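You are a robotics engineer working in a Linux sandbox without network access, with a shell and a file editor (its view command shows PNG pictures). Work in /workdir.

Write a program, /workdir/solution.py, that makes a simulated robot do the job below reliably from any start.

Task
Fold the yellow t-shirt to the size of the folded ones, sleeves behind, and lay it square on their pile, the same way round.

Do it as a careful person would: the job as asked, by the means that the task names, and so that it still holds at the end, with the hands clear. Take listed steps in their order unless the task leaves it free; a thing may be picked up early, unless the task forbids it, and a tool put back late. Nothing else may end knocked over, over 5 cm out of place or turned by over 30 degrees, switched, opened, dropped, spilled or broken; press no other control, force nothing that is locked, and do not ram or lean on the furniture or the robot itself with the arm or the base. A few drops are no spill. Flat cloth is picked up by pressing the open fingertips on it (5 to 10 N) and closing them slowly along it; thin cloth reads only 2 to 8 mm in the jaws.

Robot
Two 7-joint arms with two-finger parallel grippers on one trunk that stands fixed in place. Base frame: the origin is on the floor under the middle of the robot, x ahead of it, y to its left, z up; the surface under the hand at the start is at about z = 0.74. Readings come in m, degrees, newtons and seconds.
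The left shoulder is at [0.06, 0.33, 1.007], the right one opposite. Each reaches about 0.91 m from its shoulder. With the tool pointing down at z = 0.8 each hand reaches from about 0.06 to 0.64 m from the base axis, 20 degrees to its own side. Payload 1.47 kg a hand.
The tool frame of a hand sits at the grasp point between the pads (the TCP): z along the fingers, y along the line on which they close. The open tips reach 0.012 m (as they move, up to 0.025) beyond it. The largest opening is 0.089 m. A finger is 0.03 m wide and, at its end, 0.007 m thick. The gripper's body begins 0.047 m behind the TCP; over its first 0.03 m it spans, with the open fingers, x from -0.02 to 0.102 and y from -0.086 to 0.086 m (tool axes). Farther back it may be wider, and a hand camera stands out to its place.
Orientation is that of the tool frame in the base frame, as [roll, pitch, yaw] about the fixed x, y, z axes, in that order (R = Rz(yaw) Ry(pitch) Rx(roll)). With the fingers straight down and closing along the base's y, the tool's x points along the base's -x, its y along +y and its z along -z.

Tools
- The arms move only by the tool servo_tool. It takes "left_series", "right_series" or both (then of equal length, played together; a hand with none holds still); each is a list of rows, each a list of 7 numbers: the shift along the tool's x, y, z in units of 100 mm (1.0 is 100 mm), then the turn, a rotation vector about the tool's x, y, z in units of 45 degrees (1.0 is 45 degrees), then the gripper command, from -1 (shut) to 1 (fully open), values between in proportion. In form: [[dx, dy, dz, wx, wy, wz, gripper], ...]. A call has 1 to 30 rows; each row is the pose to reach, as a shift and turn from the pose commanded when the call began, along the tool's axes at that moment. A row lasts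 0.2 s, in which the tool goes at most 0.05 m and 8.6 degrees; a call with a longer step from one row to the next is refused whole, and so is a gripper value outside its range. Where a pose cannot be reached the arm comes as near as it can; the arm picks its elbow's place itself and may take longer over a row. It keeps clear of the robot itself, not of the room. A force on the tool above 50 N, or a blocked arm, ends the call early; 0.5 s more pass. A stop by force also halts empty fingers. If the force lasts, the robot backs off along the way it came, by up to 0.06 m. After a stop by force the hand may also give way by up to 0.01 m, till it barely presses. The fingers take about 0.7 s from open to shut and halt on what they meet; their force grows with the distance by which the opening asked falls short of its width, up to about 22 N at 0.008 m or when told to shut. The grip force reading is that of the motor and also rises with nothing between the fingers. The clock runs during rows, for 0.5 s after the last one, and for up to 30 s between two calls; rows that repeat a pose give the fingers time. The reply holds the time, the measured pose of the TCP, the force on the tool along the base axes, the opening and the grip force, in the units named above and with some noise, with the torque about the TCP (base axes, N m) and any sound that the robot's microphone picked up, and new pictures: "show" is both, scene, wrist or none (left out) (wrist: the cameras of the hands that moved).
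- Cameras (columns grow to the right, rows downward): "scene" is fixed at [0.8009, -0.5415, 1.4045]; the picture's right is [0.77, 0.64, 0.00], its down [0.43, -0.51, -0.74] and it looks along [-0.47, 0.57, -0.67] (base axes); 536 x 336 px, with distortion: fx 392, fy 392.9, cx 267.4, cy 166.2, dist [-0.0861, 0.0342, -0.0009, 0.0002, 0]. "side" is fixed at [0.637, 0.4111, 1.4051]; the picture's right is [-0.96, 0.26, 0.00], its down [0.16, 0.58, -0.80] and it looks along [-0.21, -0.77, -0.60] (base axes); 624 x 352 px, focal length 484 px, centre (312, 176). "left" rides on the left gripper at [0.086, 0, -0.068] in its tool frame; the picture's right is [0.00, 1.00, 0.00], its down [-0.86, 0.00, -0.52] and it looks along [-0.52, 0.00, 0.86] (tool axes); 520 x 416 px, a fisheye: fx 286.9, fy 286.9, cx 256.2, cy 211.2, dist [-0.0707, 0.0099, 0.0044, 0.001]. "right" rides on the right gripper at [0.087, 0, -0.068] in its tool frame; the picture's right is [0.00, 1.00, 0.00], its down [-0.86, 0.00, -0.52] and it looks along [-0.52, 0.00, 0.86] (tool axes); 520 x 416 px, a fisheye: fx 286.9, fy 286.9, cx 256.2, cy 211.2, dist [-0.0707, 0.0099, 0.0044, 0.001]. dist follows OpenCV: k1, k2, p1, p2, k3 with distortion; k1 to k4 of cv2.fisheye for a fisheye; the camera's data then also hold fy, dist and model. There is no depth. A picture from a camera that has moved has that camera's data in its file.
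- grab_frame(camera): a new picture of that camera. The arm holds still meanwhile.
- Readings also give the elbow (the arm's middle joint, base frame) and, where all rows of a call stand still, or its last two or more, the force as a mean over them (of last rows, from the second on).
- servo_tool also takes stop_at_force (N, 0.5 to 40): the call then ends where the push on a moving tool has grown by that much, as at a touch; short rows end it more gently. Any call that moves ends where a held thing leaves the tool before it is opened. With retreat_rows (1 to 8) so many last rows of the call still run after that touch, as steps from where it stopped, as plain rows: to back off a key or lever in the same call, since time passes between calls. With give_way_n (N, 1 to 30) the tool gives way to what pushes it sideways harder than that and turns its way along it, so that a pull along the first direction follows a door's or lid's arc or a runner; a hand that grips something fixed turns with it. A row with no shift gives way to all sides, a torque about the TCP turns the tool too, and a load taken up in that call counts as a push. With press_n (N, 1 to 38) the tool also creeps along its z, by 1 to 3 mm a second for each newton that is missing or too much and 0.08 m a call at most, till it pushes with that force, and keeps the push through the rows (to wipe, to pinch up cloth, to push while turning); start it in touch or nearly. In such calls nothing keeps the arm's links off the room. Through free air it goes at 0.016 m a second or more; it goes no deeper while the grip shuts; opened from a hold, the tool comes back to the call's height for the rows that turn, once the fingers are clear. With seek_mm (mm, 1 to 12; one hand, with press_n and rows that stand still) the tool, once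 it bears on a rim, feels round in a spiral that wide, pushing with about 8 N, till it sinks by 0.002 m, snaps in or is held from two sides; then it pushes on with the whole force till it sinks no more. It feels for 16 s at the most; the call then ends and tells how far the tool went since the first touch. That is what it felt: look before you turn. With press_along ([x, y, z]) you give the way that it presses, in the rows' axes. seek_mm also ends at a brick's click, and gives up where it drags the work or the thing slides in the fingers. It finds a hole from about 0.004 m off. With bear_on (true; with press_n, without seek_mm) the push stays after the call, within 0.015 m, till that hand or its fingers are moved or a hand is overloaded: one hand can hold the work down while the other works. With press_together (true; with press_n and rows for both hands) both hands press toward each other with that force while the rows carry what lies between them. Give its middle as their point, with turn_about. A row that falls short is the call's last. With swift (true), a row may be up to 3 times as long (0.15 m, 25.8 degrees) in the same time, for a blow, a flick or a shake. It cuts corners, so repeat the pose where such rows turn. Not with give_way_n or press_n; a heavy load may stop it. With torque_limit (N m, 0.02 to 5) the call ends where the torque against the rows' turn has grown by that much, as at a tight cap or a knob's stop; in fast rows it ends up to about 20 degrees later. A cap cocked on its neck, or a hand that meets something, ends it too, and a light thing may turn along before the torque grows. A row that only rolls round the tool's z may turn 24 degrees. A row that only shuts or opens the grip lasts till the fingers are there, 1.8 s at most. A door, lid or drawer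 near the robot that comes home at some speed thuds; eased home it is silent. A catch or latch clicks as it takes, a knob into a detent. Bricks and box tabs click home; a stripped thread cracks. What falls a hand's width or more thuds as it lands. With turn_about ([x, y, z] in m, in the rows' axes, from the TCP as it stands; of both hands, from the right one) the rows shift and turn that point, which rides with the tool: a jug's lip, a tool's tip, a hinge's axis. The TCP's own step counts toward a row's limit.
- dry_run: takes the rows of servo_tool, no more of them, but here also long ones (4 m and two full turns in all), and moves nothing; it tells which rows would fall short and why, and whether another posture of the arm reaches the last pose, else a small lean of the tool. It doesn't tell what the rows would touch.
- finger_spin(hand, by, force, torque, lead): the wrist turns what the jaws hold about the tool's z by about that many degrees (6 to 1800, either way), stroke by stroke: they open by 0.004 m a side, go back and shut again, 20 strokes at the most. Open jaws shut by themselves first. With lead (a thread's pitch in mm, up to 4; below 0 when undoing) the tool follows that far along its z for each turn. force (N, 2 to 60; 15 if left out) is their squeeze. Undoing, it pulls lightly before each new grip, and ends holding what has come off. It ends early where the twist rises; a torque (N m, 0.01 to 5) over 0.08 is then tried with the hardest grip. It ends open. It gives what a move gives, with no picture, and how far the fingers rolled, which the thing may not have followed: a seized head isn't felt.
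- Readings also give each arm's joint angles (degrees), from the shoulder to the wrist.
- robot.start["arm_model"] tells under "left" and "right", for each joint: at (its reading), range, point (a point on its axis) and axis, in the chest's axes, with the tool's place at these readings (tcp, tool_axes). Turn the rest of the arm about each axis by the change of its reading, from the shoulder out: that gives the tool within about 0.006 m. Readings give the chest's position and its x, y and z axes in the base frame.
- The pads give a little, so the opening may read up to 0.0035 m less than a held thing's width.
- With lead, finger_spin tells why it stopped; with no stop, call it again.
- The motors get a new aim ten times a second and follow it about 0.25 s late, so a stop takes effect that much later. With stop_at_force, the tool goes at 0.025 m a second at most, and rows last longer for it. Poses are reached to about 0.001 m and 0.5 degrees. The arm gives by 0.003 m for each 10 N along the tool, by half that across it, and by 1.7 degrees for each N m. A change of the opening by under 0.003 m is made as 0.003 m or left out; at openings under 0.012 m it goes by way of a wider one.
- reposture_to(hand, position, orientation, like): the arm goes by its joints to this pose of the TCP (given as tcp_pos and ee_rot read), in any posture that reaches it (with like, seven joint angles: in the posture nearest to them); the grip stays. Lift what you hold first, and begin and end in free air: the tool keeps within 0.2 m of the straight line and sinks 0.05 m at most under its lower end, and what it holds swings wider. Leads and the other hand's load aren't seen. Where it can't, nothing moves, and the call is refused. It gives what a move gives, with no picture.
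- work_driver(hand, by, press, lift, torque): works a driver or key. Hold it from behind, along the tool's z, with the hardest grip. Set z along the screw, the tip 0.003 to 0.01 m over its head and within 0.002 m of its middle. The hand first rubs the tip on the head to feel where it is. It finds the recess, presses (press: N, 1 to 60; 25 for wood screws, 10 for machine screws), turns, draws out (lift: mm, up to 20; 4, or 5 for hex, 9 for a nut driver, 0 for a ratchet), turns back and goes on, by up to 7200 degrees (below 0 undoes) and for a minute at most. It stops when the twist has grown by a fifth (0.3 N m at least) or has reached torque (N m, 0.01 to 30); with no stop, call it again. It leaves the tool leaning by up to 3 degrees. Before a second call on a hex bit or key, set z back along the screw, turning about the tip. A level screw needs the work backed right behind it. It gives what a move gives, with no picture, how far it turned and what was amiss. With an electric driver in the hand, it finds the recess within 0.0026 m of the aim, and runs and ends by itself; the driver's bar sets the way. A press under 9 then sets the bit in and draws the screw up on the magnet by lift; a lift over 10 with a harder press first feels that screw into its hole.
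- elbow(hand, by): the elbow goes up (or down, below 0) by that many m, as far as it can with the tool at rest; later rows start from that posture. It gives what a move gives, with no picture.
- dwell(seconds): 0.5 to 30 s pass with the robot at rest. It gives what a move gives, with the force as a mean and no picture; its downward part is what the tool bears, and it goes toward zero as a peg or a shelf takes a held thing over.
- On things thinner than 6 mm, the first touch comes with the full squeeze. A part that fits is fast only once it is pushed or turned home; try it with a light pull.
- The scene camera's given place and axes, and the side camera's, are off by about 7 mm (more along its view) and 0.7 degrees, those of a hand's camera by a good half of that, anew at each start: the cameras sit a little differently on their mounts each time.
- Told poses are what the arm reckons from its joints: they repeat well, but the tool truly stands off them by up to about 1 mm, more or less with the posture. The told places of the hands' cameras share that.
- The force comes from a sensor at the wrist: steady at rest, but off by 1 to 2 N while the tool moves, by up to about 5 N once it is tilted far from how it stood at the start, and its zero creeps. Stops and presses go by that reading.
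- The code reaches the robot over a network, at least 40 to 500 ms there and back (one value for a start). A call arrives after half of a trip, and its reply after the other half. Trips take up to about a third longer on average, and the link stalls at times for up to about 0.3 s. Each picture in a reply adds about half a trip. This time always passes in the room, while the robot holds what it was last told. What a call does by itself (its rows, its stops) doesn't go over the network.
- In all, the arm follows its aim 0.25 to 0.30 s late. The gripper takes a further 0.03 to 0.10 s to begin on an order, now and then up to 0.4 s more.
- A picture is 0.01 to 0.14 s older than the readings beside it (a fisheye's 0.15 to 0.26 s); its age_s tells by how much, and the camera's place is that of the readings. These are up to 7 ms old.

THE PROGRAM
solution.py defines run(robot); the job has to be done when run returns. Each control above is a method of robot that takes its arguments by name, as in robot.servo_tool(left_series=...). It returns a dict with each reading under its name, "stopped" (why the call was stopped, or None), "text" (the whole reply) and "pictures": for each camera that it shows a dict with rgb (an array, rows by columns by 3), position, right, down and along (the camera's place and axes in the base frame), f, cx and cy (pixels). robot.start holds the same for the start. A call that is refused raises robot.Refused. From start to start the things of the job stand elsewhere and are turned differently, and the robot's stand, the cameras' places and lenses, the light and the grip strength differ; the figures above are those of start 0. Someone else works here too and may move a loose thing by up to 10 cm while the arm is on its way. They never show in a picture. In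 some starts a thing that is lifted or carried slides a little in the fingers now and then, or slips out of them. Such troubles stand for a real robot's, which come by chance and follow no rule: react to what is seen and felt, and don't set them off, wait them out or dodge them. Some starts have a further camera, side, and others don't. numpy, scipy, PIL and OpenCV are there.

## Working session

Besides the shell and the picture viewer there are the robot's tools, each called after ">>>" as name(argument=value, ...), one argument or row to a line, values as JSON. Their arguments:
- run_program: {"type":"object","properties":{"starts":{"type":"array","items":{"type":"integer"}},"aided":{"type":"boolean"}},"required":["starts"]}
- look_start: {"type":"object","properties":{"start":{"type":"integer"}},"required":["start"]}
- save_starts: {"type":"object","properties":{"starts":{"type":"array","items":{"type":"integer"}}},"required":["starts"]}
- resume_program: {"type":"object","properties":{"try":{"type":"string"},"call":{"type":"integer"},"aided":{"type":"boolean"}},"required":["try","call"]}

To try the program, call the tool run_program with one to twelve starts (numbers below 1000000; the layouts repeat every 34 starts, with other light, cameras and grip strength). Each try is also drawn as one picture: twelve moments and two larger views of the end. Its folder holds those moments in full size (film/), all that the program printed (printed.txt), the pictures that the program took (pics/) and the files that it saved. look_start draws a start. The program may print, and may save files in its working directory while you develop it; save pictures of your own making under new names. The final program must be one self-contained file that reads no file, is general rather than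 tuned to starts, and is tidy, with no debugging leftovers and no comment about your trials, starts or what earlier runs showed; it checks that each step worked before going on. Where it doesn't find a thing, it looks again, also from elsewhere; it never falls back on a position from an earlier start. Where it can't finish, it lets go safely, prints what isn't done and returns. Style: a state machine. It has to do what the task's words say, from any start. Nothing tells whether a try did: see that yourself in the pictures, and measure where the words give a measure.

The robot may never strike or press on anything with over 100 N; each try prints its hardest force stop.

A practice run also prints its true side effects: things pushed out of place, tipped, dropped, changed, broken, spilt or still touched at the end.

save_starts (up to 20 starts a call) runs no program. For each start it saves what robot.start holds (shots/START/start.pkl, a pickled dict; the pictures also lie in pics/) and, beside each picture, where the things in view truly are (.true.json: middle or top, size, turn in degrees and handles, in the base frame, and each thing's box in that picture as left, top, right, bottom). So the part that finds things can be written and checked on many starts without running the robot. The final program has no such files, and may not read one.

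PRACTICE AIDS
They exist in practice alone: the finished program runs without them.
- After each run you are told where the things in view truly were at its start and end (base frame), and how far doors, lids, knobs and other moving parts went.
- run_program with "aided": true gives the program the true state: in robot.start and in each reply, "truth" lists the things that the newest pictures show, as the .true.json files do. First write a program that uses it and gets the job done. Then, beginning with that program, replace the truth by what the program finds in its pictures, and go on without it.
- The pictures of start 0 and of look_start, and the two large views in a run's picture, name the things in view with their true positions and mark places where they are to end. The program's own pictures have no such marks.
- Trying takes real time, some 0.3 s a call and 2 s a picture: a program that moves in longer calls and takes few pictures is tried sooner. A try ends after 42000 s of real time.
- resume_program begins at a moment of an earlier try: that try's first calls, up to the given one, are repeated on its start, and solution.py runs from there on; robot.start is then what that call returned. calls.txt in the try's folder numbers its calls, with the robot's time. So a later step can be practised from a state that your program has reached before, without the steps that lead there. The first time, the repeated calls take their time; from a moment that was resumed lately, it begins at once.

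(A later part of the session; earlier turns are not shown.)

```bash
cd /workdir && cat job.py
```

```text
from vision import *
from dev import print

P = dict(hem_grip="hem", press=5.5, shares=(0.15, 0.4, 0.7, 1), both=True, side_bias=0.0, side_drop=0.014, relax=0.008,
         flat=0.8, carry_depth=0.04, carry_tilt=10, carry_meet=0.0, beyond=0.035, end_lean=25, relays=0)

# ---------------------------------------------------------------- handling cloth

PARK = {"left": np.array([0.27, 0.50, 1.13]), "right": np.array([0.27, -0.50, 1.13])}
HAND_OUTLINE = np.array([[x, side * y, z] for side in (1, -1)
                         for x, y, z in ((0.115, 0.025, -0.068), (0.05, 0.07, -0.06), (-0.03, 0.07, -0.06), (-0.04, 0.04, -0.2))])
HOVER, HANG = 0.10, 0.44
GIVE = 0.0003
ONE_LAYER, TWO_LAYERS = 0.001, 0.002


class Trouble(Exception):
    """A step did not work."""


class Grip:
    """A pinch: the fingertips come down at `inner` and `outer` and meet at that share of the way between them.
    With a tilt, the inner finger stays higher, on top of the cloth."""

    def __init__(self, inner, outer, meet=0.0, tilt=0.0, z=TABLE):
        self.inner, self.outer, self.tilt, self.z = inner, outer, tilt, z
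        self.spot = inner + meet * (outer - inner)
        self.inward, self.width = unit(inner - outer), float(np.linalg.norm(inner - outer))

    def poses(self, hand, splay=(0.0, 0.0)):
        """The open hand on the cloth, in each way that the arm reaches: either way round, upright or with its camera drawn back."""
        poses = []
        for side, drawn_back in itertools.product((90, -90), (0, 30)):
            yaw = own_yaw(hand, self.spot, heading(self.inward) + side)
            middle = at((self.inner + self.outer) / 2, self.z + 0.05)
            lean = self.inward * self.tilt + splay - direction(yaw) * drawn_back
            found = [reaching(hand, middle, yaw, lean, self.width, way, most) for way, most in ((direction(yaw), 50), (None, 25))]
            found = [pose for pose in found if pose and pose.lean @ direction(yaw) < 20]
            if found:
                poses.append(self.shut(min(found, key=lambda pose: np.hypot(*(pose.lean - lean)) + 2 * abs((pose.lean - lean) @ self.inward)), 0))
        return poses

    def shut(self, pose, share):
        """The hand when it has shut by that share."""
        tip = at(self.inner + share * (self.spot - self.inner), self.z)
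        return fingers_at(tip, pose.yaw, pose.lean, self.width * (1 - share), np.sign(pose.R[:2, 1] @ self.inward))


def corner_grip(tip, inward, angle):
    """Across a corner, where it is about as wide as the open fingers."""
    spot = tip + inward * np.clip(0.029 / np.tan(np.radians(angle / 2)), 0.014, 0.03)
    return Grip(spot + 0.025 * normal(inward), spot - 0.025 * normal(inward), meet=0.35)


def edge_grip(cloth, place, inward, depth, width, **details):
    """Over the cloth's edge where the line through `place` along `inward` meets it."""
    frame = Frame(place, heading(inward))
    line = np.arange(-0.08, 0.08, 0.001)
    inside = cloth.depth(frame.place(np.stack(np.meshgrid(line, np.linspace(-0.012, 0.012, 7)), axis=-1))) > 0
    if not inside.any():
        raise Trouble("there is no cloth where its edge should be")
    edges = line[np.argmax(inside[inside.any(axis=1)], axis=1)]
    inner = np.median(edges) + depth
    return Grip(frame.place([inner, 0]), frame.place([max(min(inner - width, edges.min() - 0.008), inner - OPEN), 0]), **details)


def hem_grip(cloth, hem, side):
    """Over the hem, with the fingers just covering the side seam, so that both layers are caught."""
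    points = hem.local(cloth.cells)
    points = points[(points[:, 0] < 0.07) & (side * points[:, 1] > 0.08)]
    if not len(points):
        raise Trouble("a corner of the hem is not there")
    corner = points[np.argmax(side * points[:, 1] - points[:, 0])]
    seam = (side * points[np.abs(points[:, 0] - corner[0] - 0.015) < 0.006, 1]).max(initial=side * corner[1])
    if P["hem_grip"] == "seam":
        end = points[np.abs(side * points[:, 1] - seam + 0.02) < 0.006, 0].min(initial=corner[0])
        return edge_grip(cloth, hem.place([end + 0.016, side * seam]), -side * hem.v, 0.02, 0.035, tilt=3)
    return edge_grip(cloth, hem.place([corner[0] + 0.015, side * (seam - 0.012)]), hem.u, 0.026, 0.044, tilt=4)


class Hands(Arms):
    """Looks, pinches and lets go with the hands."""

    def __init__(self, robot):
        super().__init__(robot)
        self.mount = {hand: mount_error(robot.start["pictures"][hand]) for hand in HANDS}
        self.table_colour = {}

    def go(self, ways, *args, **options):
        if not self.move(ways, *args, **options):
            raise Trouble(self.reply["stopped"] or "a hand did not arrive")

    def travel(self, poses, **options):
        """Empty hands go quickly to these poses; a hand without one goes out of the way."""
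        ways = {h: poses.get(h) or Pose(PARK[h], middle_yaw(h, PARK[h])) for h in HANDS
                if h in poses or np.linalg.norm(self.pose[h].p - PARK[h]) > 0.05}
        self.go(ways, 0.12, 20, swift=True, **options)

    def picture(self, hand):
        """The picture that came with the last move, with the camera's place put right."""
        picture = {key: np.array(value) for key, value in self.reply["pictures"][hand].items()}
        picture["position"] = picture["position"] + self.mount[hand] @ [picture["right"], picture["down"]]
        picture["table colour"] = self.table_colour.setdefault(hand, table_colour(picture))
        return picture

    def look(self, eyes, tilt):
        """Pictures from the hands' cameras at these places, looking down and a little towards the robot."""
        self.travel({h: camera_pose(h, eye, 180, tilt) for h, eye in eyes.items()}, hold=2, show="wrist")
        return [self.picture(h) for h in eyes]

    def look_at(self, hand, place, height, aside=0.0):
        """A picture from that height over a place, which shows clear of the fingers."""
        eye = np.array([max(place[0], 0.42), place[1] + aside, place[2] + height])
        while True:
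            tilt = 17 + np.degrees(np.arctan2(eye[0] - place[0], eye[2] - place[2]))
            if stretch(hand, camera_pose(hand, eye, 180, tilt)) < ARM_RANGE[1]:
                return self.look({hand: eye}, tilt)[0]
            eye = eye + 0.01 * unit(SHOULDER[hand] - eye)

    def pinch(self, grips, poses, cloth, least):
        """Presses the open fingertips on the cloth and shuts them along it."""
        self.travel({h: pose.moved([0, 0, HOVER]) for h, pose in poses.items()}, hold=1, show="wrist")
        for hand, grip in grips.items():
            if not cloth.still_there(self.picture(hand), grip.spot):
                raise Trouble("the shirt has been moved")
        free = {h: self.force(h)[2] for h in grips}
        self.go({h: [pose.moved([0, 0, 0.012]), pose] for h, pose in poses.items()}, [0.045, 0.007], show="wrist")
        sink = dict.fromkeys(grips, 0.0)
        for _ in range(5):
            push = {h: self.force(h)[2] - free[h] for h in grips}
            for h in grips:
                sink[h] += 0.002 if push[h] < 1.5 else GIVE * (np.clip(push[h], P["press"], 1.6 * P["press"]) - push[h])
            if min(push.values()) >= 1.5:
                break
            self.go({h: pose.moved([0, 0, -sink[h]]) for h, pose in poses.items()})
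        else:
            raise Trouble("the fingers do not feel the table")
        self.go({h: [grip.shut(poses[h], share).moved([0, 0, -sink[h]]) for share in P["shares"]] for h, grip in grips.items()}, show="wrist")
        if min(self.width(h) for h in grips) < least:
            raise Trouble("the pinch caught too little cloth")

    def holding(self):
        return [h for h in HANDS if self.pose[h].width < 0.005 and self.width(h) > ONE_LAYER]

    def let_go(self, away, width=0.03):
        """Opens the hands and draws them off the cloth, each along its direction and then up."""
        ways = {}
        for hand, way in away.items():
            pose = self.pose[hand]
            tip = pose.tip + at(way * width / 2, -0.013 * abs(pose.R[2, 0]))
            steps = ((0.0, 0.0), (0.012, 0.005), (0.025, 0.035), (0.025, HOVER))
            ways[hand] = [reaching(hand, tip + at(way * s, rise), pose.yaw, pose.lean, width) for s, rise in steps]
        self.go(ways)

    def clear(self):
        """Opens the hands wherever they are and lifts them clear of the cloth."""
        low = [h for h in HANDS if self.pose[h].p[2] < TABLE + 0.2 or self.pose[h].width < 0.005]
        ways = {}
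        for hand in low:
            pose = self.pose[hand].but(width=max(self.pose[hand].width, 0.04))
            ways[hand] = [pose.moved([0, 0, 0.004]), reaching(hand, at(pose.tip, max(pose.tip[2], TABLE + 0.2)), pose.yaw, width=0.04) or pose]
        if ways:
            self.move(ways)


# ---------------------------------------------------------------- the job

class Job:
    """Each state looks, does one step of the job and names the state that comes next."""

    def __init__(self, robot):
        self.hands = Hands(robot)
        self.table = self.pile = self.pile_size = self.pile_height = None
        self.cloth = self.shirt_at = self.hem = self.body = None
        self.last_corners = []

    # -- looking

    def look_round(self):
        """Pictures of the whole table, from four places."""
        return [picture for y in (0.32, 0.15)
                for picture in self.hands.look({"left": at((0.5, y), TABLE + 0.55), "right": at((0.5, -y), TABLE + 0.55)}, 10)]

    def find_shirt(self, height=0.5, z=TABLE + 0.004):
        """Looks at the shirt from above, again and from elsewhere until the whole of it is in view."""
        for aside in (0.0, 0.0, 0.05, -0.05):
            hand = "left" if self.shirt_at[1] > 0 else "right"
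            self.cloth = View(self.hands.look_at(hand, at(self.shirt_at, z), height, aside), z, self.shirt_at).shirt()
            if self.cloth and not self.cloth.cut_off:
                self.shirt_at = self.cloth.centre
                return self.cloth
            height += 0.06
            self.shirt_at = self.cloth.centre if self.cloth else find_on_table(self.look_round())[0]
            if self.shirt_at is None:
                break
        raise Unfinished("the yellow shirt is not in view")

    def find_pile(self, near):
        """Measures the top of the pile from two sides; the print on it gives its height."""
        pictures = [self.hands.look_at("left", at(near, TABLE), 0.48, aside) for aside in (0.09, -0.09)]

        def tops(z):
            found = [View(picture, z, near, 0.3).pile_top() for picture in pictures]
            if not all(top and not top.cut_off for top in found):
                raise Trouble("the pile is not wholly in view")
            return found

        levels = TABLE + np.array([0.04, 0.08])
        gaps = [np.subtract(*(top.print_cells[:, 1].mean() for top in tops(z))) for z in levels]
        self.pile_height = np.polyfit(gaps, levels, 1)[1]
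        frames, sizes = zip(*map(fit_folded, tops(self.pile_height)))
        self.pile = Frame(np.mean([f.origin for f in frames], axis=0), heading(sum(f.u for f in frames)))
        self.pile_size = np.mean(sizes, axis=0) + 0.004
        print("pile", self.pile.origin.round(4), round(self.pile.angle, 1), self.pile_size.round(4), round(self.pile_height, 4))

    def place_for(self, outline, angles, nearest):
        """The roomiest and handiest frame in which cloth of that outline can lie, no nearer to the robot than that."""
        rim, rated = np.vstack([along_outline(outline * [1, share], 0.02) for share in (1, 0.4)]), []
        for angle in angles:
            x = max(self.table.edge + 0.03, nearest) - Frame((0, 0), angle).place(rim)[:, 0].min()
            for y in np.arange(-0.5, 0.3, 0.01):
                frame = Frame((x, y), angle)
                room = min(self.table.room(frame.place(rim)), self.pile.outside(frame.place(rim), self.pile_size).min() + 0.035)
                crowding = 100 * max(0.0, 0.1 - room) ** 2 + 50 * max(0.0, 0.055 - room)
                rated.append((crowding + abs(frame.place([0.2, 0])[1]) + 0.008 * abs(angle - np.median(angles)), frame))
        return min(rated, key=lambda r: r[0])[1]

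    def place_for_width(self, width):
        """A frame in which the shirt can be laid down from two holds that far apart."""
        side = width / 2 + 0.025
        return self.place_for(np.array([[0, side], [0.1, side], [0.3, 0.15], [0.3, -0.15], [0.1, -side], [0, -side]]), [0], 0.29)

    def awkwardness(self, hand, pose):
        """What speaks against a pose at the table: its lean, its twist and other things close by."""
        room = self.table.room((pose.p + HAND_OUTLINE @ pose.R.T)[:, :2])
        return np.hypot(*pose.lean) + twist(hand, pose.p, pose.yaw) + 4000 * max(0.0, 0.04 - room)

    def handy(self, hand, grip, splay=(0.0, 0.0)):
        return sorted(grip.poses(hand, splay), key=lambda pose: self.awkwardness(hand, pose))

    # -- moving the cloth

    def hang_and_lay(self, grips, across, place_for, travel):
        """Takes the shirt up with both hands, draws it taut and lays it down so that it trails along `u` from the origin
        of the frame that `place_for` gives for its width. `across` gives for each grip the way towards the other one in the cloth."""
        hands = self.hands
        gap = max(0.2, np.linalg.norm(grips["left"].spot - grips["right"].spot) - 0.02)
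        wide = max(gap + 0.06, 0.3)
        place = place_for(wide)
        side = {"left": place.v, "right": -place.v}

        def hold(yaws, u, height, gap):
            return {h: reaching(h, at(place.place([u, 0]) + side[h] * gap / 2, TABLE + height), yaws[h]) for h in HANDS}

        def joined(*stations):
            return {h: [station[h] for station in stations] for h in HANDS}

        options = []
        for pair in itertools.product(*(grips[h].poses(h) for h in HANDS)):
            poses = dict(zip(HANDS, pair))
            yaws = {h: poses[h].yaw + wrap(heading(-side[h]) - heading(across[h])) for h in HANDS}
            cameras_between = sum(direction(yaws[h]) @ side[h] > 0.5 for h in HANDS)
            cost = sum(self.awkwardness(h, poses[h]) + twist(h, place.origin + side[h] * 0.15, yaws[h]) for h in HANDS)
            options += [(cost + 70 * cameras_between ** 2 + 1000 * short, travel - short, poses, yaws) for short in (0, 0.03, 0.06)]
        for _, start, poses, yaws in sorted(options, key=lambda option: option[0])[:24]:
            above = {h: pose.moved([0, 0, HOVER]) for h, pose in poses.items()}
            raised = {h: reaching(h, at(grips[h].spot, TABLE + 0.2), poses[h].yaw, poses[h].lean) for h in HANDS}
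            if not hands.blocked(joined(above, poses, raised, hold(yaws, start, HANG, gap), hold(yaws, start, HANG, wide),
                                        hold(yaws, start / 2, HANG / 2, wide), hold(yaws, 0, 0.012, wide))):
                break
        else:
            raise Trouble("the arms cannot take the shirt up by these corners")
        print("lay", place.origin.round(3), place.angle, start, {h: (grips[h].spot.round(3).tolist(), round(poses[h].yaw), round(yaws[h]), poses[h].lean.round().tolist()) for h in HANDS})
        hands.pinch(grips, poses, self.cloth, ONE_LAYER)
        self.shirt_at = place.place([0.2, 0])
        hands.go(joined(raised, hold(yaws, start, HANG, gap)))
        wider = [hold(yaws, start, HANG, g) for g in np.arange(gap + 0.04, 0.56, 0.04)]
        wider = list(itertools.takewhile(lambda station: all(station.values()), wider))
        hands.move(joined(*wider), 0.02, stop_at_force=2.0, show="both")
        if len(hands.holding()) < 2:
            raise Trouble("the shirt slipped from the fingers")
        gap = np.linalg.norm(hands.pose["left"].tip - hands.pose["right"].tip) - P["relax"]
        print("taut", round(gap + P["relax"], 3))
        place = place_for(gap)
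        self.shirt_at = place.place([0.2, 0])
        path = [(start + (0.015 - start) * f, HANG + (0.025 - HANG) * f) for f in (0, 0.33, 0.66, 1)] + [(0.0, 0.012)]
        hands.go(joined(*[hold(yaws, u, height, gap) for u, height in path]), 0.04)
        hands.let_go({h: side[h] if grips[h].inward @ across[h] > 0.9 else -place.u for h in HANDS})

    def arc(self, hand, grip, pose, goal, drop, lean):
        """The way of a pinch in an arc over to `goal`, where it ends low and leaning back towards the fold."""
        way, radius = unit(goal - grip.spot), np.linalg.norm(goal - grip.spot) / 2
        poses = []
        for angle in np.linspace(0, np.pi, 9)[1:]:
            share = (1 - np.cos(angle)) / 2
            height = drop * angle / np.pi + 0.75 * radius * abs(np.sin(angle)) ** 0.8
            poses.append(reaching(hand, at(grip.spot + way * 2 * radius * share, TABLE + height), pose.yaw, pose.lean - way * lean * share))
        return poses

    def fold(self, choices, drop, least):
        """Makes a fold with the first of these choices that the arms can follow.
        A choice gives for each hand that takes part its grip, its pose there and its goal."""
        hands = self.hands
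        for choice, lean in itertools.product(choices, (25, 0)):
            arcs = {h: self.arc(h, *plan, drop, lean) for h, plan in choice.items()}
            ways = {h: [choice[h][1].moved([0, 0, HOVER]), choice[h][1]] + arcs[h] if h in choice
                    else [Pose(PARK[h], middle_yaw(h, PARK[h]))] for h in HANDS}
            if not hands.blocked(ways):
                break
        else:
            raise Trouble("the arms cannot make this fold")
        print("fold", lean, {h: (g.spot.round(3).tolist(), round(q.yaw), q.lean.round().tolist(), goal.round(3).tolist()) for h, (g, q, goal) in choice.items()})
        hands.pinch({h: plan[0] for h, plan in choice.items()}, {h: plan[1] for h, plan in choice.items()}, self.cloth, least)
        hands.go(arcs, 0.04)
        hands.let_go({h: unit(goal - grip.spot) for h, (grip, _, goal) in choice.items()}, 0.025)

    def lower(self):
        """Lays down, drawn out lengthwise, whatever still hangs from a hand, and clears the hands."""
        hands = self.hands
        held = [h for h in hands.holding() if hands.pose[h].p[2] > TABLE + 0.12]
        if len(held) == 1:
            hand, other = held[0], HANDS[held[0] == "left"]
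            place, sign = self.place_for_width(0.45), 1 if hand == "left" else -1
            yaw = hands.pose[hand].yaw
            hands.move({other: Pose(PARK[other], middle_yaw(other, PARK[other]))})
            way = [reaching(hand, at(place.place([0.2, sign * v]), TABLE + height), yaw) for v, height in ((-0.2, 0.5), (0, 0.25), (0.2, 0.02))]
            self.shirt_at = place.place([0.2, 0])
            hands.move({hand: way})
        elif held:
            hands.move({h: reaching(h, at(hands.pose[h].tip, TABLE + 0.1), hands.pose[h].yaw) or hands.pose[h] for h in held})
        hands.clear()

    # -- states

    def survey(self):
        """Finds the table, the shirt and the pile."""
        for hand in HANDS:
            self.hands.reposture(hand, Pose(PARK[hand], middle_yaw(hand, PARK[hand])))
        pictures = self.look_round()
        self.shirt_at, pile_at = find_on_table(pictures)
        if self.shirt_at is None or pile_at is None:
            raise Trouble("the shirt or the pile is not in view")
        self.find_pile(pile_at)
        self.table = Table(pictures, self.pile, self.pile_size)
        print("edge", self.table.edge)
        return "assess"

    def assess(self):
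        """Tells from the way the shirt lies what it needs next."""
        cloth = self.find_shirt()
        self.body, fit = fit_flat_shirt(cloth)
        on_its_front = fit > 0.68 and not cloth.shows_print
        self.hem = self.body if on_its_front else find_hem(cloth)
        print("assess fit", round(fit, 2), self.body.origin.round(3), round(self.body.angle), "print", cloth.shows_print, "hem", self.hem and (self.hem.origin.round(3), round(self.hem.angle)), "area", round(cloth.area, 4))
        if on_its_front and fit > P["flat"] and abs(self.body.angle) < 30:
            P["relays"] -= 1
            if P["relays"] < 0:
                return "fold_side"
        return "lay_by_hem" if self.hem else "spread"

    def spread(self):
        """Opens a heap out by the two corners that lie farthest apart."""
        def worth(pair):
            again = all(any(np.linalg.norm(tip - last) < 0.05 for last in self.last_corners) for tip, _, _ in pair)
            return np.linalg.norm(pair[0][0] - pair[1][0]) - again

        pairs = list(itertools.combinations(self.cloth.corners(), 2))
        if not pairs:
            raise Trouble("the heap shows no two corners")
        pair = sorted(max(pairs, key=worth), key=lambda corner: -corner[0][1])
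        self.last_corners = [tip for tip, _, _ in pair]
        self.hang_and_lay({h: corner_grip(*corner) for h, corner in zip(HANDS, pair)},
                          {h: corner[1] for h, corner in zip(HANDS, pair)}, self.place_for_width, 0.42)
        self.last_corners = [self.hands.pose[h].tip[:2] + [0.03, 0] for h in HANDS]
        return "assess"

    def lay_by_hem(self):
        """Hangs the shirt by its hem and lays it on its front, collar away from the robot.
        Where that would cross the arms, it is first laid down sideways."""
        hem = self.hem
        side = -1 if self.cloth.shows_print else 1
        angles = range(-10, 11, 5)
        if side * hem.v[1] < -0.45:
            side, angles = -side, range(70, 91, 5)
        place = self.place_for(SHIRT, angles, 0.31)
        sides = {"left": side, "right": -side}
        self.hang_and_lay({h: hem_grip(self.cloth, hem, s) for h, s in sides.items()}, {h: -s * hem.v for h, s in sides.items()},
                          lambda _: Frame(place.place([0.015, 0]), place.angle), 0.435)
        return "assess"

    def flap(self, side, start, end):
        """The grip on what sticks out beyond the pile's width on that side and stretch of the body, and the place
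        to which it folds; None if nothing sticks out."""
        body, half = self.body, self.pile_size[1] / 2
        points = body.local(self.cloth.outline) * [1, side]
        points = points[(start < points[:, 0]) & (points[:, 0] < end)]
        out = points[:, 1].max(initial=0)
        if out < half + 0.016:
            return None
        stations = points[points[:, 1] > max(half, out - 0.025), 0]
        station = stations.min() + 0.016 if start < 0 else np.median(stations)
        grip = edge_grip(self.cloth, body.place([station, side * out]), -side * body.v, min(0.02, 0.5 * (out - half) + 0.004), 0.033, tilt=2)
        u, v = body.local(grip.spot)
        print("flap", side, round(station, 3), round(out, 3))
        return grip, body.place([u, 2 * side * (half + P["side_bias"]) - v])

    def fold_side(self):
        """Folds a side with its sleeve over onto the back, to the pile's width."""
        half = self.pile_size[1] / 2
        low, high = self.cloth.box(self.body)
        print("strip", low.round(3), high.round(3))
        if not (low[0] > -0.04 and low[1] < 0.03 - half and high[1] > half - 0.03 and abs(high[0] - SHIRT_LENGTH) < 0.035):
            return "assess"
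        for side, stretches in itertools.product((1, -1), (((ARMPIT - 0.02, SHIRT_LENGTH), (-0.04, 0.07)), ((0.07, ARMPIT - 0.02),))):
            flaps = list(filter(None, (self.flap(side, *stretch) for stretch in stretches)))
            if flaps:
                break
        else:
            return "fold_hem"
        choices = []
        for count, order in itertools.product(range(len(flaps) if P["both"] else 1, 0, -1), (HANDS[::side], HANDS[::-side])):
            plans = [[(grip, pose, goal) for pose in self.handy(h, grip)[:3]] for h, (grip, goal) in zip(order, flaps[:count])]
            choices += [dict(zip(order, plan)) for plan in itertools.product(*plans)]
        self.fold(choices, P["side_drop"], ONE_LAYER)
        self.find_shirt()
        return "fold_side"

    def fold_hem(self):
        """Folds the hem up towards the collar, to the pile's length."""
        body = self.body
        low, high = self.cloth.box(body)
        points = body.local(self.cloth.outline)
        points = points[points[:, 0] < low[0] + 0.05]
        middle, half = (points[:, 1].max() + points[:, 1].min()) / 2, np.ptp(points[:, 1]) / 2
        line = high[0] - self.pile_size[0] + 0.008
        plans = {}
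        for hand, side in zip(HANDS, (1, -1)):
            grip = edge_grip(self.cloth, body.place([low[0], middle + side * max(half - 0.018, 0.072)]), body.u, 0.025, 0.04, tilt=4)
            u, v = body.local(grip.spot)
            goal = body.place([2 * line - u, v + (low[1] + high[1]) / 2 - middle])
            plans[hand] = [(grip, pose, goal) for pose in self.handy(hand, grip, -side * body.v * 10) if direction(pose.yaw) @ body.v * side < 0]
        self.fold([dict(zip(HANDS, pair)) for pair in itertools.product(*plans.values())], 0.022, TWO_LAYERS)
        self.shirt_at = body.place([line + self.pile_size[0] / 2, 0])
        return "carry"

    def carry(self):
        """Takes the packet by its fold, turns it and draws it over the pile's collar end onto the pile, front up."""
        hands, hand = self.hands, "left"
        self.find_pile(self.pile.origin)
        cloth = self.find_shirt(0.35, TABLE + 0.012)
        low, high = cloth.box(self.body)
        print("packet", (high - low).round(3), low.round(3), high.round(3))
        if np.abs(high - low - self.pile_size).max() > 0.04:
            return "assess"
        fold = self.body.place([low[0], (low[1] + high[1]) / 2])
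        depth = P["carry_depth"]
        self.put_on_pile(edge_grip(cloth, fold, self.body.u, depth, depth + 0.015, tilt=P["carry_tilt"], meet=P["carry_meet"]), -self.pile.u, depth * (1 - P["carry_meet"]))
        return "check"

    def put_on_pile(self, grip, inward, held):
        """`inward` is the way that the grip's inner side is to face at the pile; `held` is how much of the packet it has gathered."""
        hands, hand, pile, top = self.hands, "left", self.pile, self.pile_height
        length = self.pile_size[0]
        free = length - held
        start, end = length / 2 + P["beyond"], -length / 2 + held * 0.7
        for pose, lean in itertools.product(self.handy(hand, grip), (P["end_lean"], 10, 0)):
            yaw = own_yaw(hand, pile.origin, pose.yaw + heading(inward) - heading(grip.inward))
            lift = [reaching(hand, at(grip.spot + grip.inward * u, grip.z + z), pose.yaw, pose.lean) for u, z in ((0.005, 0.04), (0.04, 0.13), (0.1, 0.26))]
            over = [reaching(hand, at(pile.place([start, 0]), top + length + 0.04), yaw)]
            lay = [reaching(hand, at(pile.place([u, 0]), top + z), yaw, pile.u * lean * share) for u, z, share in
                   ((start, free - 0.025, 0), (start - 0.07, free - 0.06, 0.5), (start - 0.15, 0.06, 1), (end + 0.025, 0.02, 1), (end, 0.012, 1))]
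            leave = [reaching(hand, at(pile.place([end - 0.055, 0]), top + 0.05), yaw, pile.u * lean)]
            if not hands.blocked({hand: [pose.moved([0, 0, HOVER]), pose] + lift + over + lay + leave, "right": [Pose(PARK["right"], middle_yaw("right", PARK["right"]))]}):
                break
        else:
            raise Trouble("the arm cannot carry the packet to the pile")
        print("carry", round(pose.yaw), round(yaw), pose.lean.round(), lean, lay[-1].lean.round())
        hands.pinch({hand: grip}, {hand: pose}, self.cloth, 2 * TWO_LAYERS)
        hands.go({hand: lift}, 0.035)
        hands.go({hand: over + lay[:1]}, 0.035, hold=2, show="both")
        hands.go({hand: lay[1:]}, 0.03, show="both")
        self.shirt_at = pile.origin
        hands.let_go({hand: -pile.u}, 0.05)

    def check(self):
        """Measures the shirt against the pile."""
        cloth = self.find_shirt(0.33, self.pile_height + 0.015)
        low, high = cloth.box(self.pile)
        print("result", (low + self.pile_size / 2).round(3), (high - self.pile_size / 2).round(3), cloth.shows_print and (round(wrap(fit_folded(cloth)[0].angle - self.pile.angle), 1), fit_folded(cloth)[1].round(3)))
        self.hands.travel({}, show="both")
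        return None


class Unfinished(Exception):
    """The job cannot be finished."""


TRIES = {"survey": 3, "assess": 20, "spread": 6, "lay_by_hem": 7, "fold_side": 16, "fold_hem": 4, "carry": 4, "check": 4}


def run(robot):
    job, state, visits = Job(robot), "survey", dict.fromkeys(TRIES, 0)
    try:
        while state:
            visits[state] += 1
            if visits[state] > TRIES[state]:
                raise Unfinished(f"the step {state} did not work")
            print("STATE", state)
            try:
                state = getattr(job, state)()
            except (Trouble, robot.Refused) as trouble:
                print(f"TROUBLE {state}: {trouble}")
                job.lower()
                if state in ("spread", "lay_by_hem"):
                    state = "assess"
                elif state in ("fold_side", "fold_hem"):
                    job.find_shirt()
                    state = "fold_side"
    except Unfinished as reason:
        job.lower()
        print(f"The shirt is not folded on the pile: {reason}.")
```

```bash
cd /workdir && cat solution.py dev.py && cat tools/mock.py tools/mockall.sh tools/brief.sh tools/looks.py tools/zoom.py tools/tops.py tools/sheet.py && ls runs | tail -40
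```

```text
import sys;sys.path.insert(0,'/workdir')
import job,dev
SOFT=dict(press=3.5,shares=(.1,.22,.36,.52,.68,.84,1))
V={0:dict(hem_grip='seam'),
   6:dict(hem_grip='hem',carry_depth=.03,**SOFT),
  27:dict(hem_grip='seam',carry_meet=.4,carry_depth=.05,**SOFT),
  33:dict(hem_grip='hem',carry_tilt=25,both=False),
  23:dict(hem_grip='seam',carry_depth=.05),
  14:dict(hem_grip='hem',**SOFT),
  20:dict(hem_grip='seam',beyond=.055,**SOFT),
  30:dict(hem_grip='hem',carry_depth=.03,carry_tilt=25),
  26:dict(hem_grip='seam',carry_depth=.05,carry_meet=.4,carry_tilt=25,both=False),
   1:dict(hem_grip='hem',beyond=.02,**SOFT),
  17:dict(hem_grip='seam',carry_depth=.035,carry_meet=.3,**SOFT),
  31:dict(hem_grip='seam')}
def run(robot):
    n=dev.start_number();job.P.update(V.get(n,{}));dev.print(V.get(n))
    dev.drive(job.run,robot,70)
"development helpers: logging wrapper and truth access"
import time,os,json,builtins,numpy as np
def print(*a,**k):
    with open("log.txt","a") as o: builtins.print(*a,file=o)
class TimeUp(Exception):pass
class Logged:
    def __init__(s,robot,limit=1e9):
        s.limit=limit
        s.r=robot;s.start=robot.start;s.Refused=robot.Refused;s.t0=time.time();s.n=0;s.truth={};s.eat(robot.start)
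    def eat(s,r):
        for t in r.get('truth') or []: s.truth[t['name']]=t
    @property
    def shirt(s): return s.truth['yellow t-shirt']
    def __getattr__(s,name):
        def call(**k):
            if time.time()-s.t0>s.limit: raise TimeUp()
            s.n+=1;r=getattr(s.r,name)(**k);s.eat(r)
            if name=='dry_run':
                if 'every row' not in r['text']: print(f'#{s.n} dry:',r['text'][:330],flush=True)
            elif name=='grab_frame': print(f'#{s.n} pic',k['camera'],flush=True)
            else:
                extra=[l for l in r['text'].split('\n') if not l.startswith(('clock','left_','right_','chest','left joints','right joints','truth'))]
                f=lambda v,d=3:'('+','.join(f'{x:.{d}f}' for x in v)+')'
                print(f"#{s.n} [{r['clock']:.1f}|{time.time()-s.t0:.0f}]",*[f"{h[0]}{f(r[h+'_tcp_pos'])} w{r[h+'_grip_width']*1000:.1f} F{f(r[h+'_contact_force'],1)}" for h in('left','right') if h+'_series' in k or name!='servo_tool'],*[e[:200] for e in extra],flush=True)
            if r.get('truth') and r.get('pictures'):
                for t in r['truth']:
                    if t['name'].startswith('yellow'):
                        with open('truth.jsonl','a') as o:o.write(json.dumps({'call':s.n,'clock':r.get('clock'),'cams':list(r['pictures']),**t})+'\n')
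            return r
        return call
def start_number():
    return int(os.environ.get('MOCK_START') or os.getcwd().split('start')[-1].split('_')[0])

def drive(run,robot,minutes):
    import traceback
    try: run(Logged(robot,minutes*60))
    except TimeUp: print('TIME UP')
    except Exception: print(traceback.format_exc())
"kinematic mock with a scripted, drawn cloth: checks row limits, reach, wrist range and the code paths"
import sys,os,pickle,json,numpy as np,runpy,cv2
sys.path.insert(0,'/workdir')
from scipy.spatial.transform import Rotation as Rot
import core,vision
from vision import Frame,SHIRT,along_outline,project,HANDS
SH=pickle.load(open('/workdir/tools/shapes.pkl','rb'))
EDGE={n:e for e,l in {.37:(0,6,9,19,24,27),.32:(2,4,12,13,26,28,32,33),.27:(5,7,10,16,23,25,29,30),.22:(1,3,8,11,14,15,17,18,20,21,22,31)}.items() for n in l}
rect=lambda a,b,c,d:np.array([[a,c],[b,c],[b,d],[a,d]])
circ=lambda c,r:np.array(c)+r*np.array([core.direction(a) for a in range(0,360,20)])
YEL,RED,TEAL,WOOD,DARK=(200,160,45),(205,70,50),(70,120,115),(165,135,108),(150,118,30)
class Refused(Exception):pass
class Mock:
    Refused=Refused
    def __init__(s,n):
        s.start=pickle.load(open(f'/workdir/shots/{n%34}/start.pkl','rb'));T={}
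        for c in s.start['pictures']:
            for t in json.load(open(f'/workdir/shots/{n%34}/pics/000_{c}.true.json'))['things']:T[t['name']]=t
        s.T=T;s.t=0;s.edge=EDGE[n%34];s.k=0
        for h in HANDS: s.start['pictures'][h]['rgb']=np.full((416,520,3),128,np.uint8)
        s.p={h:np.array(s.start[h+'_tcp_pos']) for h in HANDS};s.R={h:Rot.from_euler('xyz',s.start[h+'_ee_rot'],degrees=True).as_matrix() for h in HANDS}
        s.w={h:0.0888 for h in HANDS};s.yaw={h:0. for h in HANDS}
        sh=T['yellow t-shirt'];c=np.array(sh['centre'][:2]);s.fr=Frame(c,core.heading(np.array(sh['neck'][:2])-c));s.stage='heap';s.shape=SH['heap']
        t=T['folded teal t-shirt'];s.pile=Frame(t['centre'][:2],t['yaw']+90);s.stop=T.get('caddy stopper',{'centre':[0,-.7]})['centre'][1]
        s.grab={}
    def tip(s,h): return s.p[h]+s.R[h][:,2]*core.tip_length(s.w[h])
    def released(s,hs):
        tips=[s.tip(h)[:2] for h in hs]
        if len(hs)==2 and s.stage in('flat','side') and np.prod([s.fr.local(s.grab[h])[1] for h in hs])>0:
            for h in hs: s.released([h])
        elif len(hs)==2 and s.stage in('heap','s1','flat') :
            f=Frame((tips[0]+tips[1])/2,core.heading(tips[0]-tips[1])-90)
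            if s.stage=='heap': s.fr,s.stage,s.shape=f,'s1',SH['s1']
            else: s.fr,s.stage,s.shape=Frame(f.place([-.015,0]),f.angle),'flat',along_outline(SHIRT,.005)
        elif len(hs)==2: s.stage='packet';s.shape=rect(.21,.432,-.092,.092)
        elif s.stage in('flat','side'):
            u,v=s.fr.local(s.grab[hs[0]]);s.stage='side';m=(s.shape[:,1]*np.sign(v)>.092)&((s.shape[:,0]>.15)==(u>.15));s.shape[m,1]=np.sign(v)*.092
        else: s.stage='placed';s.fr=s.pile;s.shape=rect(-.11,.11,-.092,.092)
    def pic(s,c):
        if c not in HANDS: return s.start['pictures'][c]
        R=s.R[c];sn,cs=np.sin(np.radians(31.2)),np.cos(np.radians(31.2))
        p={**s.start['pictures'][c],'position':s.p[c]+R@core.CAMERA_AT,'right':R[:,1],'down':R@[-cs,0,-sn],'along':R@[-sn,0,cs]}
        im=np.full((416,520,3),60,np.uint8);e=s.edge
        def draw(xy,z,col):
            q=along_outline(xy,.004);u,v=project(p,np.c_[q,np.full(len(q),z)]);cv2.fillPoly(im,[np.int32(np.c_[u,v]*16)],col,cv2.LINE_AA,4)
        for y in np.arange(-1,.5,.1): draw(rect(e,e+.7,y,y+.11),.74,WOOD)
        draw(rect(e+.42,e+.6,-1,s.stop+.205),.74,(200,200,210));draw(rect(e+.08,e+.3,-1,s.stop+.02),.74,(90,120,100))
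        for z in(.745,.76,.78,.802): draw(s.pile.place(rect(-.108,.108,-.09,.09)),z,TEAL if z>.8 else (60,70,110))
        draw(s.pile.place(circ((-.05,0),.03)),.802,RED)
        z=.817 if s.stage=='placed' else .745
        draw(s.fr.place(s.shape),z,YEL)
        if s.stage=='s1': draw(s.fr.place(circ((.07,.02),.02)),z,RED);draw(s.fr.place(Frame(*SH['hem']).place(rect(.016,.019,-.12,.12))),z,DARK)
        if s.stage=='placed': draw(s.fr.place(circ((-.05,0),.03)),z,RED)
        p['rgb']=im;s.k+=1
        if os.environ.get('MOCK_PICS'): cv2.imwrite(f'/tmp/mock/{s.k:03d}.png',im[...,::-1])
        return p
    def rd(s,h,p,R,yaw): return core.Pose.read({h+'_tcp_pos':p,h+'_ee_rot':Rot.from_matrix(R).as_euler('xyz',degrees=True)},h,yaw,0)
    def run(s,k,dry):
        ser={h:k[h+'_series'] for h in HANDS if k.get(h+'_series')}
        n=len(next(iter(ser.values())));assert all(len(v)==n for v in ser.values())
        if not 1<=n<=30: raise Refused('rows')
        m=3 if k.get('swift') else 1
        P={h:[(s.p[h],s.R[h])]+[(s.p[h]+s.R[h]@np.array(r[:3])/10,s.R[h]@Rot.from_rotvec(np.array(r[3:6])*45,degrees=True).as_matrix()) for r in v] for h,v in ser.items()}
        for h,v in P.items():
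            for a,b in zip(v,v[1:]):
                if not dry and(np.linalg.norm(a[0]-b[0])>0.05*m or np.degrees(Rot.from_matrix(a[1].T@b[1]).magnitude())>8.6*m): raise Refused('step')
        yaw=dict(s.yaw)
        for i in range(1,n+1):
            for h in P:
                q=s.rd(h,*P[h][i],yaw[h]);yaw[h]=q.yaw
                if not 0.14<core.stretch(h,q)<0.649: return f'{h} hand would fall short: row {i} stretch {core.stretch(h,q):.3f} {q.p}'
                if abs(q.yaw-core.middle_yaw(h,q.p))>185: return f'{h} hand would fall short: row {i} joint 7'
            if not dry:
                rel=[]
                for h in P:
                    w=max(0.006,(ser[h][i-1][6]+1)*0.0444);s.p[h],s.R[h]=P[h][i];s.yaw[h]=yaw[h]
                    if w>.0061 and h in s.grab and s.w[h]<.0061: rel.append(h)
                    if w<.0061<s.w[h]: s.grab[h]=s.tip(h)[:2]
                    s.w[h]=w
                if rel: s.released(rel)
                s.t+=0.2
                if k.get('stop_at_force') and np.linalg.norm(s.tip('left')-s.tip('right'))>0.28: return 'stopped: the force on the tool changed'
    def force(s,h):
        R=s.R[h];low=s.tip(h)[2]-.013*abs(R[2,0])-(s.w[h]/2+.006)*abs(R[2,1]);floor=.812 if s.stage=='placed' else .7415
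        return [0,0,float(np.clip((floor-low)*3000,0,60))]
    def reply(s,text='',stopped=None,cams=()):
        r={'text':text,'stopped':stopped,'clock':s.t,'pictures':{c:s.pic(c) for c in cams}}
        for h in HANDS: r.update({h+'_tcp_pos':list(s.p[h].round(4)),h+'_ee_rot':list(Rot.from_matrix(s.R[h]).as_euler('xyz',degrees=True).round(1)),h+'_grip_width':s.w[h],h+'_contact_force':s.force(h),h+'_grasp_force':0})
        return r
    def dry_run(s,**k): return {'text':s.run(k,True) or 'every row is in reach','stopped':None}
    def servo_tool(s,**k):
        t=s.run(k,False);s.t+=0.7
        return s.reply(t or '',t if t and t.startswith('stopped') else None,[h for h in HANDS if k.get(h+'_series')] if k.get('show') in('wrist','both') else [])
    def grab_frame(s,camera): return s.reply(cams=[camera])
    def reposture_to(s,hand,position,orientation,like=None):
        s.p[hand]=np.array(position);s.R[hand]=Rot.from_euler('xyz',orientation,degrees=True).as_matrix();s.t+=3
        s.yaw[hand]=s.rd(hand,s.p[hand],s.R[hand],core.middle_yaw(hand,position)).yaw;return s.reply()
    def dwell(s,seconds): s.t+=seconds;return s.reply()
if __name__=='__main__':
    os.makedirs('/tmp/mock',exist_ok=True);os.chdir('/tmp/mock');open('log.txt','w')
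    for n in sys.argv[1:]:
        os.environ['MOCK_START']=n;open('log.txt','a').write(f'=== start {n}\n');sys.modules.pop('job',None)
        m=Mock(int(n));runpy.run_path(os.environ.get('MOCK_FILE','/workdir/solution.py'))['run'](m);print(n,m.stage,round(m.t))
cd /workdir; python3 tools/mock.py ${@:-$(seq 0 33)} | tr '\n' ';'; echo; grep -E "===|TROUBLE|^lay|^carry|not folded|^fold|Error|File" /tmp/mock/log.txt | sed -e "s/'left'/L/;s/'right'/R/;s/\.0,/,/g;s/\.0\]/]/g;s/[(){}]//g;s/, /,/g" | sed -E "s/\[-?0\.[0-9]+,-?[0-9.]+\],?//g;s/-0([],])/0\1/g" | tr '\n' ' ' | sed 's/=== /\n/g' | cut -c1-420
# brief.sh RUN [starts]: one line per event
r=$1; shift
for d in $(if [ $# = 0 ]; then ls -d /workdir/runs/${r}_start*; else for n in $@; do echo /workdir/runs/${r}_start$n; done; fi); do echo "== ${d##*/} $(head -1 $d/log.txt | tr -d "' " | cut -c1-90)"; grep -E "^(assess|taut|TROUBLE|strip|packet|result|TIME|The shirt|Trace|[A-Za-z]*Error|note)" $d/log.txt | sed -e 's/array//g;s/  */ /g;s/\[ /[/g;s/ \]/]/g;s/0\./\./g;s/^assess fit/A/;s/ print / /;s/hem .*area/a/' | cut -c1-125 | tr '\n' '|'; echo; done
"looks.py run_dir... : prints the pictures taken from over the shirt (camera looking along -x slightly, high)"
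import sys,glob,json,numpy as np
def looks(d,zmin=1.0):
    out=[]
    for f in sorted(glob.glob(d+'/pics/*_left.json')+glob.glob(d+'/pics/*_right.json')):
        p=json.load(open(f));a=np.array(p['along']);pos=np.array(p['position'])
        if int(f.split('/')[-1][:3])>8 and pos[2]>zmin and abs(a[1])<.03 and -.47<a[0]<-.2 and pos[0]>.41 and abs(p['right'][1]+1)<.01: out.append(f[:-5]+'.png')
    return out
if __name__=='__main__':
    for d in sys.argv[1:]: print(*looks(d))
"zoom.py out cols half res z RUN.START/pic ... : rectified views centred on the yellow shirt"
import sys;sys.path[:0]=['/workdir/tools']
from vtest import *
from geo import top
out,cols,half,res,z=sys.argv[1],int(sys.argv[2]),*map(float,sys.argv[3:6]);ims=[];lab=[]
for a in sys.argv[6:]:
    r,k=a.split('/');f=sorted(glob.glob(f'/workdir/runs/{r.replace(".","_start")}/pics/{k}*.png'))
    f=[x for x in f if 'left' in x or 'right' in x]
    best=None
    for x in f:
        p=pic(x);c=View(p,z,p['position'][:2]).shirt()
        if c and (best is None or np.linalg.norm(c.centre-p['position'][:2])<best[0]): best=(np.linalg.norm(c.centre-p['position'][:2]),p,c)
    _,p,c=best;m=(c.cells.min(0)+c.cells.max(0))/2
    im=top(p,z,m[0]-half,m[0]+half,m[1]-half,m[1]+half,res)[...,::-1]
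    ims.append(np.uint8(np.clip(im*(175/np.median(View(p,z,m).read(View(p,z,m).rgb[...,0],c.cells))),0,255)));lab.append(a)
sheet(ims,cols,out,1.0,lab)
"usage: tops.py out cols z x0 x1 y0 y1 res files... ; rectified contact sheet (y0,y1 relative to the camera's y if prefixed with r)"
import sys;sys.path.insert(0,'/workdir/tools')
from geo import *;from sheet import sheet
out,cols,z,x0,x1,y0,y1,res=sys.argv[1:9];ims=[];lab=[]
for f in sys.argv[9:]:
    p=load(f);oy=p['position'][1] if y0[0]=='r' else 0;ox=p['position'][0] if x0[0]=='r' else 0
    ims.append(top(p,float(z),ox+float(x0.lstrip('r')),ox+float(x1),oy+float(y0.lstrip('r')),oy+float(y1),float(res))[...,::-1].copy());lab.append(f.split('runs/')[-1].replace('_start','.').replace('/pics','')[:-4])
sheet(ims,int(cols),out,1.0,lab)
import sys,cv2,numpy as np
def sheet(ims,cols,out,scale=1.0,labels=None):
    ims=[cv2.imread(i) if isinstance(i,str) else i for i in ims]
    ims=[i if i is not None else np.zeros((10,10,3),np.uint8) for i in ims]
    ims=[cv2.resize(i,None,fx=scale,fy=scale,interpolation=cv2.INTER_AREA if scale<1 else cv2.INTER_CUBIC) for i in ims]
    h=max(i.shape[0] for i in ims);w=max(i.shape[1] for i in ims)
    rows=(len(ims)+cols-1)//cols
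    S=np.zeros((rows*h,cols*w,3),np.uint8)
    for k,i in enumerate(ims):
        if i.ndim==2:i=cv2.cvtColor(i,cv2.COLOR_GRAY2BGR)
        S[k//cols*h:k//cols*h+i.shape[0],k%cols*w:k%cols*w+i.shape[1]]=i
        if labels: cv2.putText(S,str(labels[k]),(k%cols*w+3,k//cols*h+16),0,0.5,(255,255,0),1,cv2.LINE_AA)
    cv2.imwrite(out,S)
if __name__=='__main__':
    sheet(sys.argv[4:],int(sys.argv[2]),sys.argv[1],float(sys.argv[3]),[f.split('/')[-1][:-4] for f in sys.argv[4:]])
005_start22
005_start24
005_start3
005_start8
006_start1
006_start11
006_start13
006_start14
006_start15
006_start17
006_start20
006_start22
006_start23
006_start3
006_start31
006_start8
007_start0
007_start1
007_start14
007_start17
007_start20
007_start23
007_start26
007_start27
007_start30
007_start31
007_start33
007_start6
008_start0
008_start1
008_start14
008_start17
008_start20
008_start23
008_start26
008_start27
008_start30
008_start31
008_start33
008_start6
```

View /workdir/start0/pics/000_scene.png

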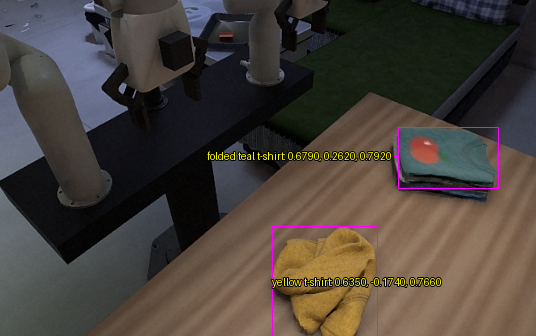

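```bash
cd /workdir && ls runs/008_start14 runs/008_start14/film && sh tools/brief.sh 008 14 33 && python3 tools/looks.py runs/008_start14 runs/008_start33 | tr ' ' '\n' | sed 's/.*pics.//' | tr '\n' ' '; tail -50 runs/008_start14/log.txt | cut -c1-200
```

```text
runs/008_start14:
calls.txt
film
film.png
log.txt
pics
printed.txt
solution.py
truth.jsonl

runs/008_start14/film:
00_0s.png
01_19s.png
02_33s.png
03_51s.png
04_64s.png
05_83s.png
06_95s.png
07_115s.png
08_128s.png
09_155s.png
10_165s.png
11_175s.png
== 008_start14 {hem_grip:hem,press:3.5,shares:(0.1,0.22,0.36,0.52,0.68,0.84,1)}
A .3 [.538 .025] -177 False a .0352|taut .284|A .66 [.598 -.055] 159 True a .1044|taut .327|A .89 [.303 -.013] 3 False a .1411|strip [-.009 -.21] [.447 .225]|strip [-.011 -.21] [.444 .099]|strip [-.018 -.091] [.439 .103]|TROUBLE fold_hem: the pinch caught too little cloth|strip [-.004 -.097] [.443 .101]|TROUBLE fold_hem: the pinch caught too little cloth|strip [-.002 -.092] [.44 .105]|packet [.237 .198] [.231 -.099] [.468 .099]|result [-.003 .002] [.005 .011] (2.1, ([.225, .191]))|
== 008_start33 {hem_grip:hem,carry_tilt:25,both:False}
A .3 [.636 .118] -188 False a .0343|taut .274|A .46 [.311 .015] 1 True a .0907|taut .306|A .93 [.339 .003] -1 False a .14|strip [-.004 -.186] [.443 .236]|strip [-.009 -.187] [.442 .103]|strip [-.01 -.101] [.437 .109]|TROUBLE fold_side: the pinch caught too little cloth|strip [-.009 -.109] [.442 .1]|strip [-.006 -.095] [.437 .105]|packet [.225 .203] [.233 -.092] [.459 .111]|result [.001 -.002] [.019 .02] (13.1, ([.244, .213]))|
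009_right.png 021_left.png 034_left.png 043_left.png 053_right.png 062_left.png 071_right.png 080_left.png 081_left.png 083_left.png 095_left.png 009_left.png 021_left.png 034_left.png 043_left.png 052_right.png 060_left.png 069_right.png 078_left.png 079_left.png 081_right.png 093_left.png strip [-0.018 -0.091] [0.439 0.103]
STATE fold_hem
fold 25 {'left': ([0.312, 0.065], 273, [5.0, -10.0], [0.738, 0.09]), 'right': ([0.313, -0.083], -267, [3.0, 10.0], [0.753, -0.058])}
#42 [100.1|2326] l(0.288,0.069,0.867) w39.9 F(0.4,0.1,-0.1) r(0.292,-0.088,0.867) w39.9 F(0.1,0.3,-0.2)
#43 [102.1|2354] l(0.291,0.067,0.768) w40.3 F(-0.3,2.3,5.0) r(0.292,-0.088,0.769) w39.9 F(0.0,-0.1,0.9)
#44 [103.4|2404] l(0.291,0.067,0.768) w40.3 F(-0.8,2.2,5.9) r(0.292,-0.088,0.768) w39.9 F(-0.6,-0.9,6.8)
#45 [105.6|2488] l(0.311,0.068,0.768) w1.9 F(-1.1,-0.4,4.6) r(0.312,-0.086,0.769) w2.7 F(-3.2,0.0,11.8)
TROUBLE fold_hem: the pinch caught too little cloth
#46 [108.2|2558] l(0.313,0.066,0.964) w39.9 F(-0.1,-0.1,0.0) r(0.312,-0.083,0.964) w39.5 F(-0.2,-0.1,0.1)
#47 [110.4|2568] l(0.441,0.003,1.156) w88.9 F(0.4,0.2,-0.2) r(0.270,-0.499,1.132) w88.9 F(-0.1,-0.3,-0.2)
STATE fold_side
strip [-0.004 -0.097] [0.443 0.101]
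STATE fold_hem
fold 25 {'left': ([0.326, 0.061], 273, [5.0, -10.0], [0.734, 0.087]), 'right': ([0.33, -0.088], -267, [3.0, 10.0], [0.745, -0.062])}
#49 [113.3|2579] l(0.304,0.065,0.868) w39.5 F(0.3,0.0,0.0) r(0.308,-0.092,0.868) w39.9 F(-0.2,-0.3,-0.2)
#50 [115.3|2605] l(0.305,0.064,0.768) w39.9 F(-0.3,2.2,5.2) r(0.309,-0.093,0.768) w39.9 F(-0.2,-0.1,-0.1)
#51 [116.6|2644] l(0.305,0.064,0.768) w39.9 F(-0.5,1.9,5.1) r(0.309,-0.093,0.768) w40.3 F(-1.1,-0.8,6.4)
#52 [119.0|2737] l(0.325,0.063,0.768) w1.9 F(-1.8,-0.5,7.5) r(0.330,-0.091,0.768) w4.2 F(-2.9,-0.3,10.7)
TROUBLE fold_hem: the pinch caught too little cloth
#53 [121.4|2803] l(0.326,0.061,0.963) w39.9 F(0.2,0.1,-0.3) r(0.329,-0.088,0.963) w39.9 F(-0.1,0.1,-0.5)
#54 [123.6|2812] l(0.272,0.500,1.130) w88.9 F(0.1,0.3,-0.1) r(0.449,0.002,1.157) w88.9 F(0.1,-0.1,-0.3)
STATE fold_side
strip [-0.002 -0.092] [0.44  0.105]
STATE fold_hem
fold 25 {'left': ([0.325, 0.065], 273, [5.0, -10.0], [0.729, 0.09]), 'right': ([0.333, -0.082], -267, [3.0, 10.0], [0.737, -0.057])}
#56 [126.3|2823] l(0.303,0.068,0.867) w39.9 F(0.3,0.1,0.1) r(0.311,-0.087,0.867) w39.9 F(-0.2,-0.1,-0.3)
#57 [128.4|2849] l(0.304,0.068,0.768) w40.3 F(-1.0,2.3,4.6) r(0.311,-0.086,0.768) w39.9 F(-0.3,0.0,2.0)
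#58 [131.4|2961] l(0.324,0.068,0.767) w2.3 F(-1.5,0.1,5.2) r(0.331,-0.086,0.769) w4.6 F(-2.9,-0.3,10.1)
#59 [136.4|3130] l(0.731,0.096,0.790) w2.3 F(0.1,0.3,-0.2) r(0.737,-0.066,0.786) w4.2 F(-0.2,-0.2,-0.6)
#60 [139.3|3185] l(0.764,0.100,0.891) w25.1 F(0.3,-0.1,0.0) r(0.771,-0.065,0.889) w24.7 F(-0.1,-0.2,-0.3)
STATE carry
#61 [143.0|3200] l(0.349,0.410,1.136) w88.9 F(0.1,0.5,0.3) r(0.270,-0.502,1.131) w88.9 F(-0.2,-0.1,-0.2)
#62 [144.9|3207] l(0.352,0.232,1.134) w88.9 F(0.1,0.0,-0.1)
pile [0.4088 0.3213] -6.0 [0.2198 0.1841] 0.8034
#63 [147.0|3214] l(0.575,0.006,1.015) w88.9 F(0.2,0.0,0.1)
packet [0.237 0.198] [ 0.231 -0.099] [0.468 0.099]
carry 93 264 [10.  1.] 25 [ 7. -3.]
#65 [149.5|3222] l(0.544,0.001,0.867) w54.7 F(0.1,0.0,-0.2)
#66 [151.3|3251] l(0.544,0.001,0.768) w54.7 F(0.1,0.0,1.2)
#67 [152.5|3298] l(0.545,0.000,0.768) w55.5 F(-2.1,1.5,5.4)
#68 [154.8|3433] l(0.572,-0.001,0.771) w7.6 F(-2.9,0.6,11.2)
#69 [157.8|3588] l(0.671,0.007,1.025) w6.8 F(0.3,-0.1,-0.8)
#70 [162.6|3781] l(0.562,0.278,1.081) w6.5 F(0.0,-0.7,-0.5)
#71 [165.3|3881] l(0.553,0.307,0.983) w6.5 F(0.2,0.1,-0.2)
#72 [168.6|4028] l(0.325,0.330,0.841) w6.5 F(1.5,-0.1,1.3)
#73 [170.8|4092] l(0.275,0.334,0.943) w50.2 F(0.2,-0.1,-0.2)
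STATE check
#74 [173.0|4098] l(0.351,0.322,1.063) w88.9 F(0.2,-0.1,0.0)
result [-0.003  0.002] [0.005 0.011] (2.1, array([0.225, 0.191]))
#75 [174.8|4104] l(0.269,0.500,1.130) w88.9 F(0.2,0.0,0.3)
```

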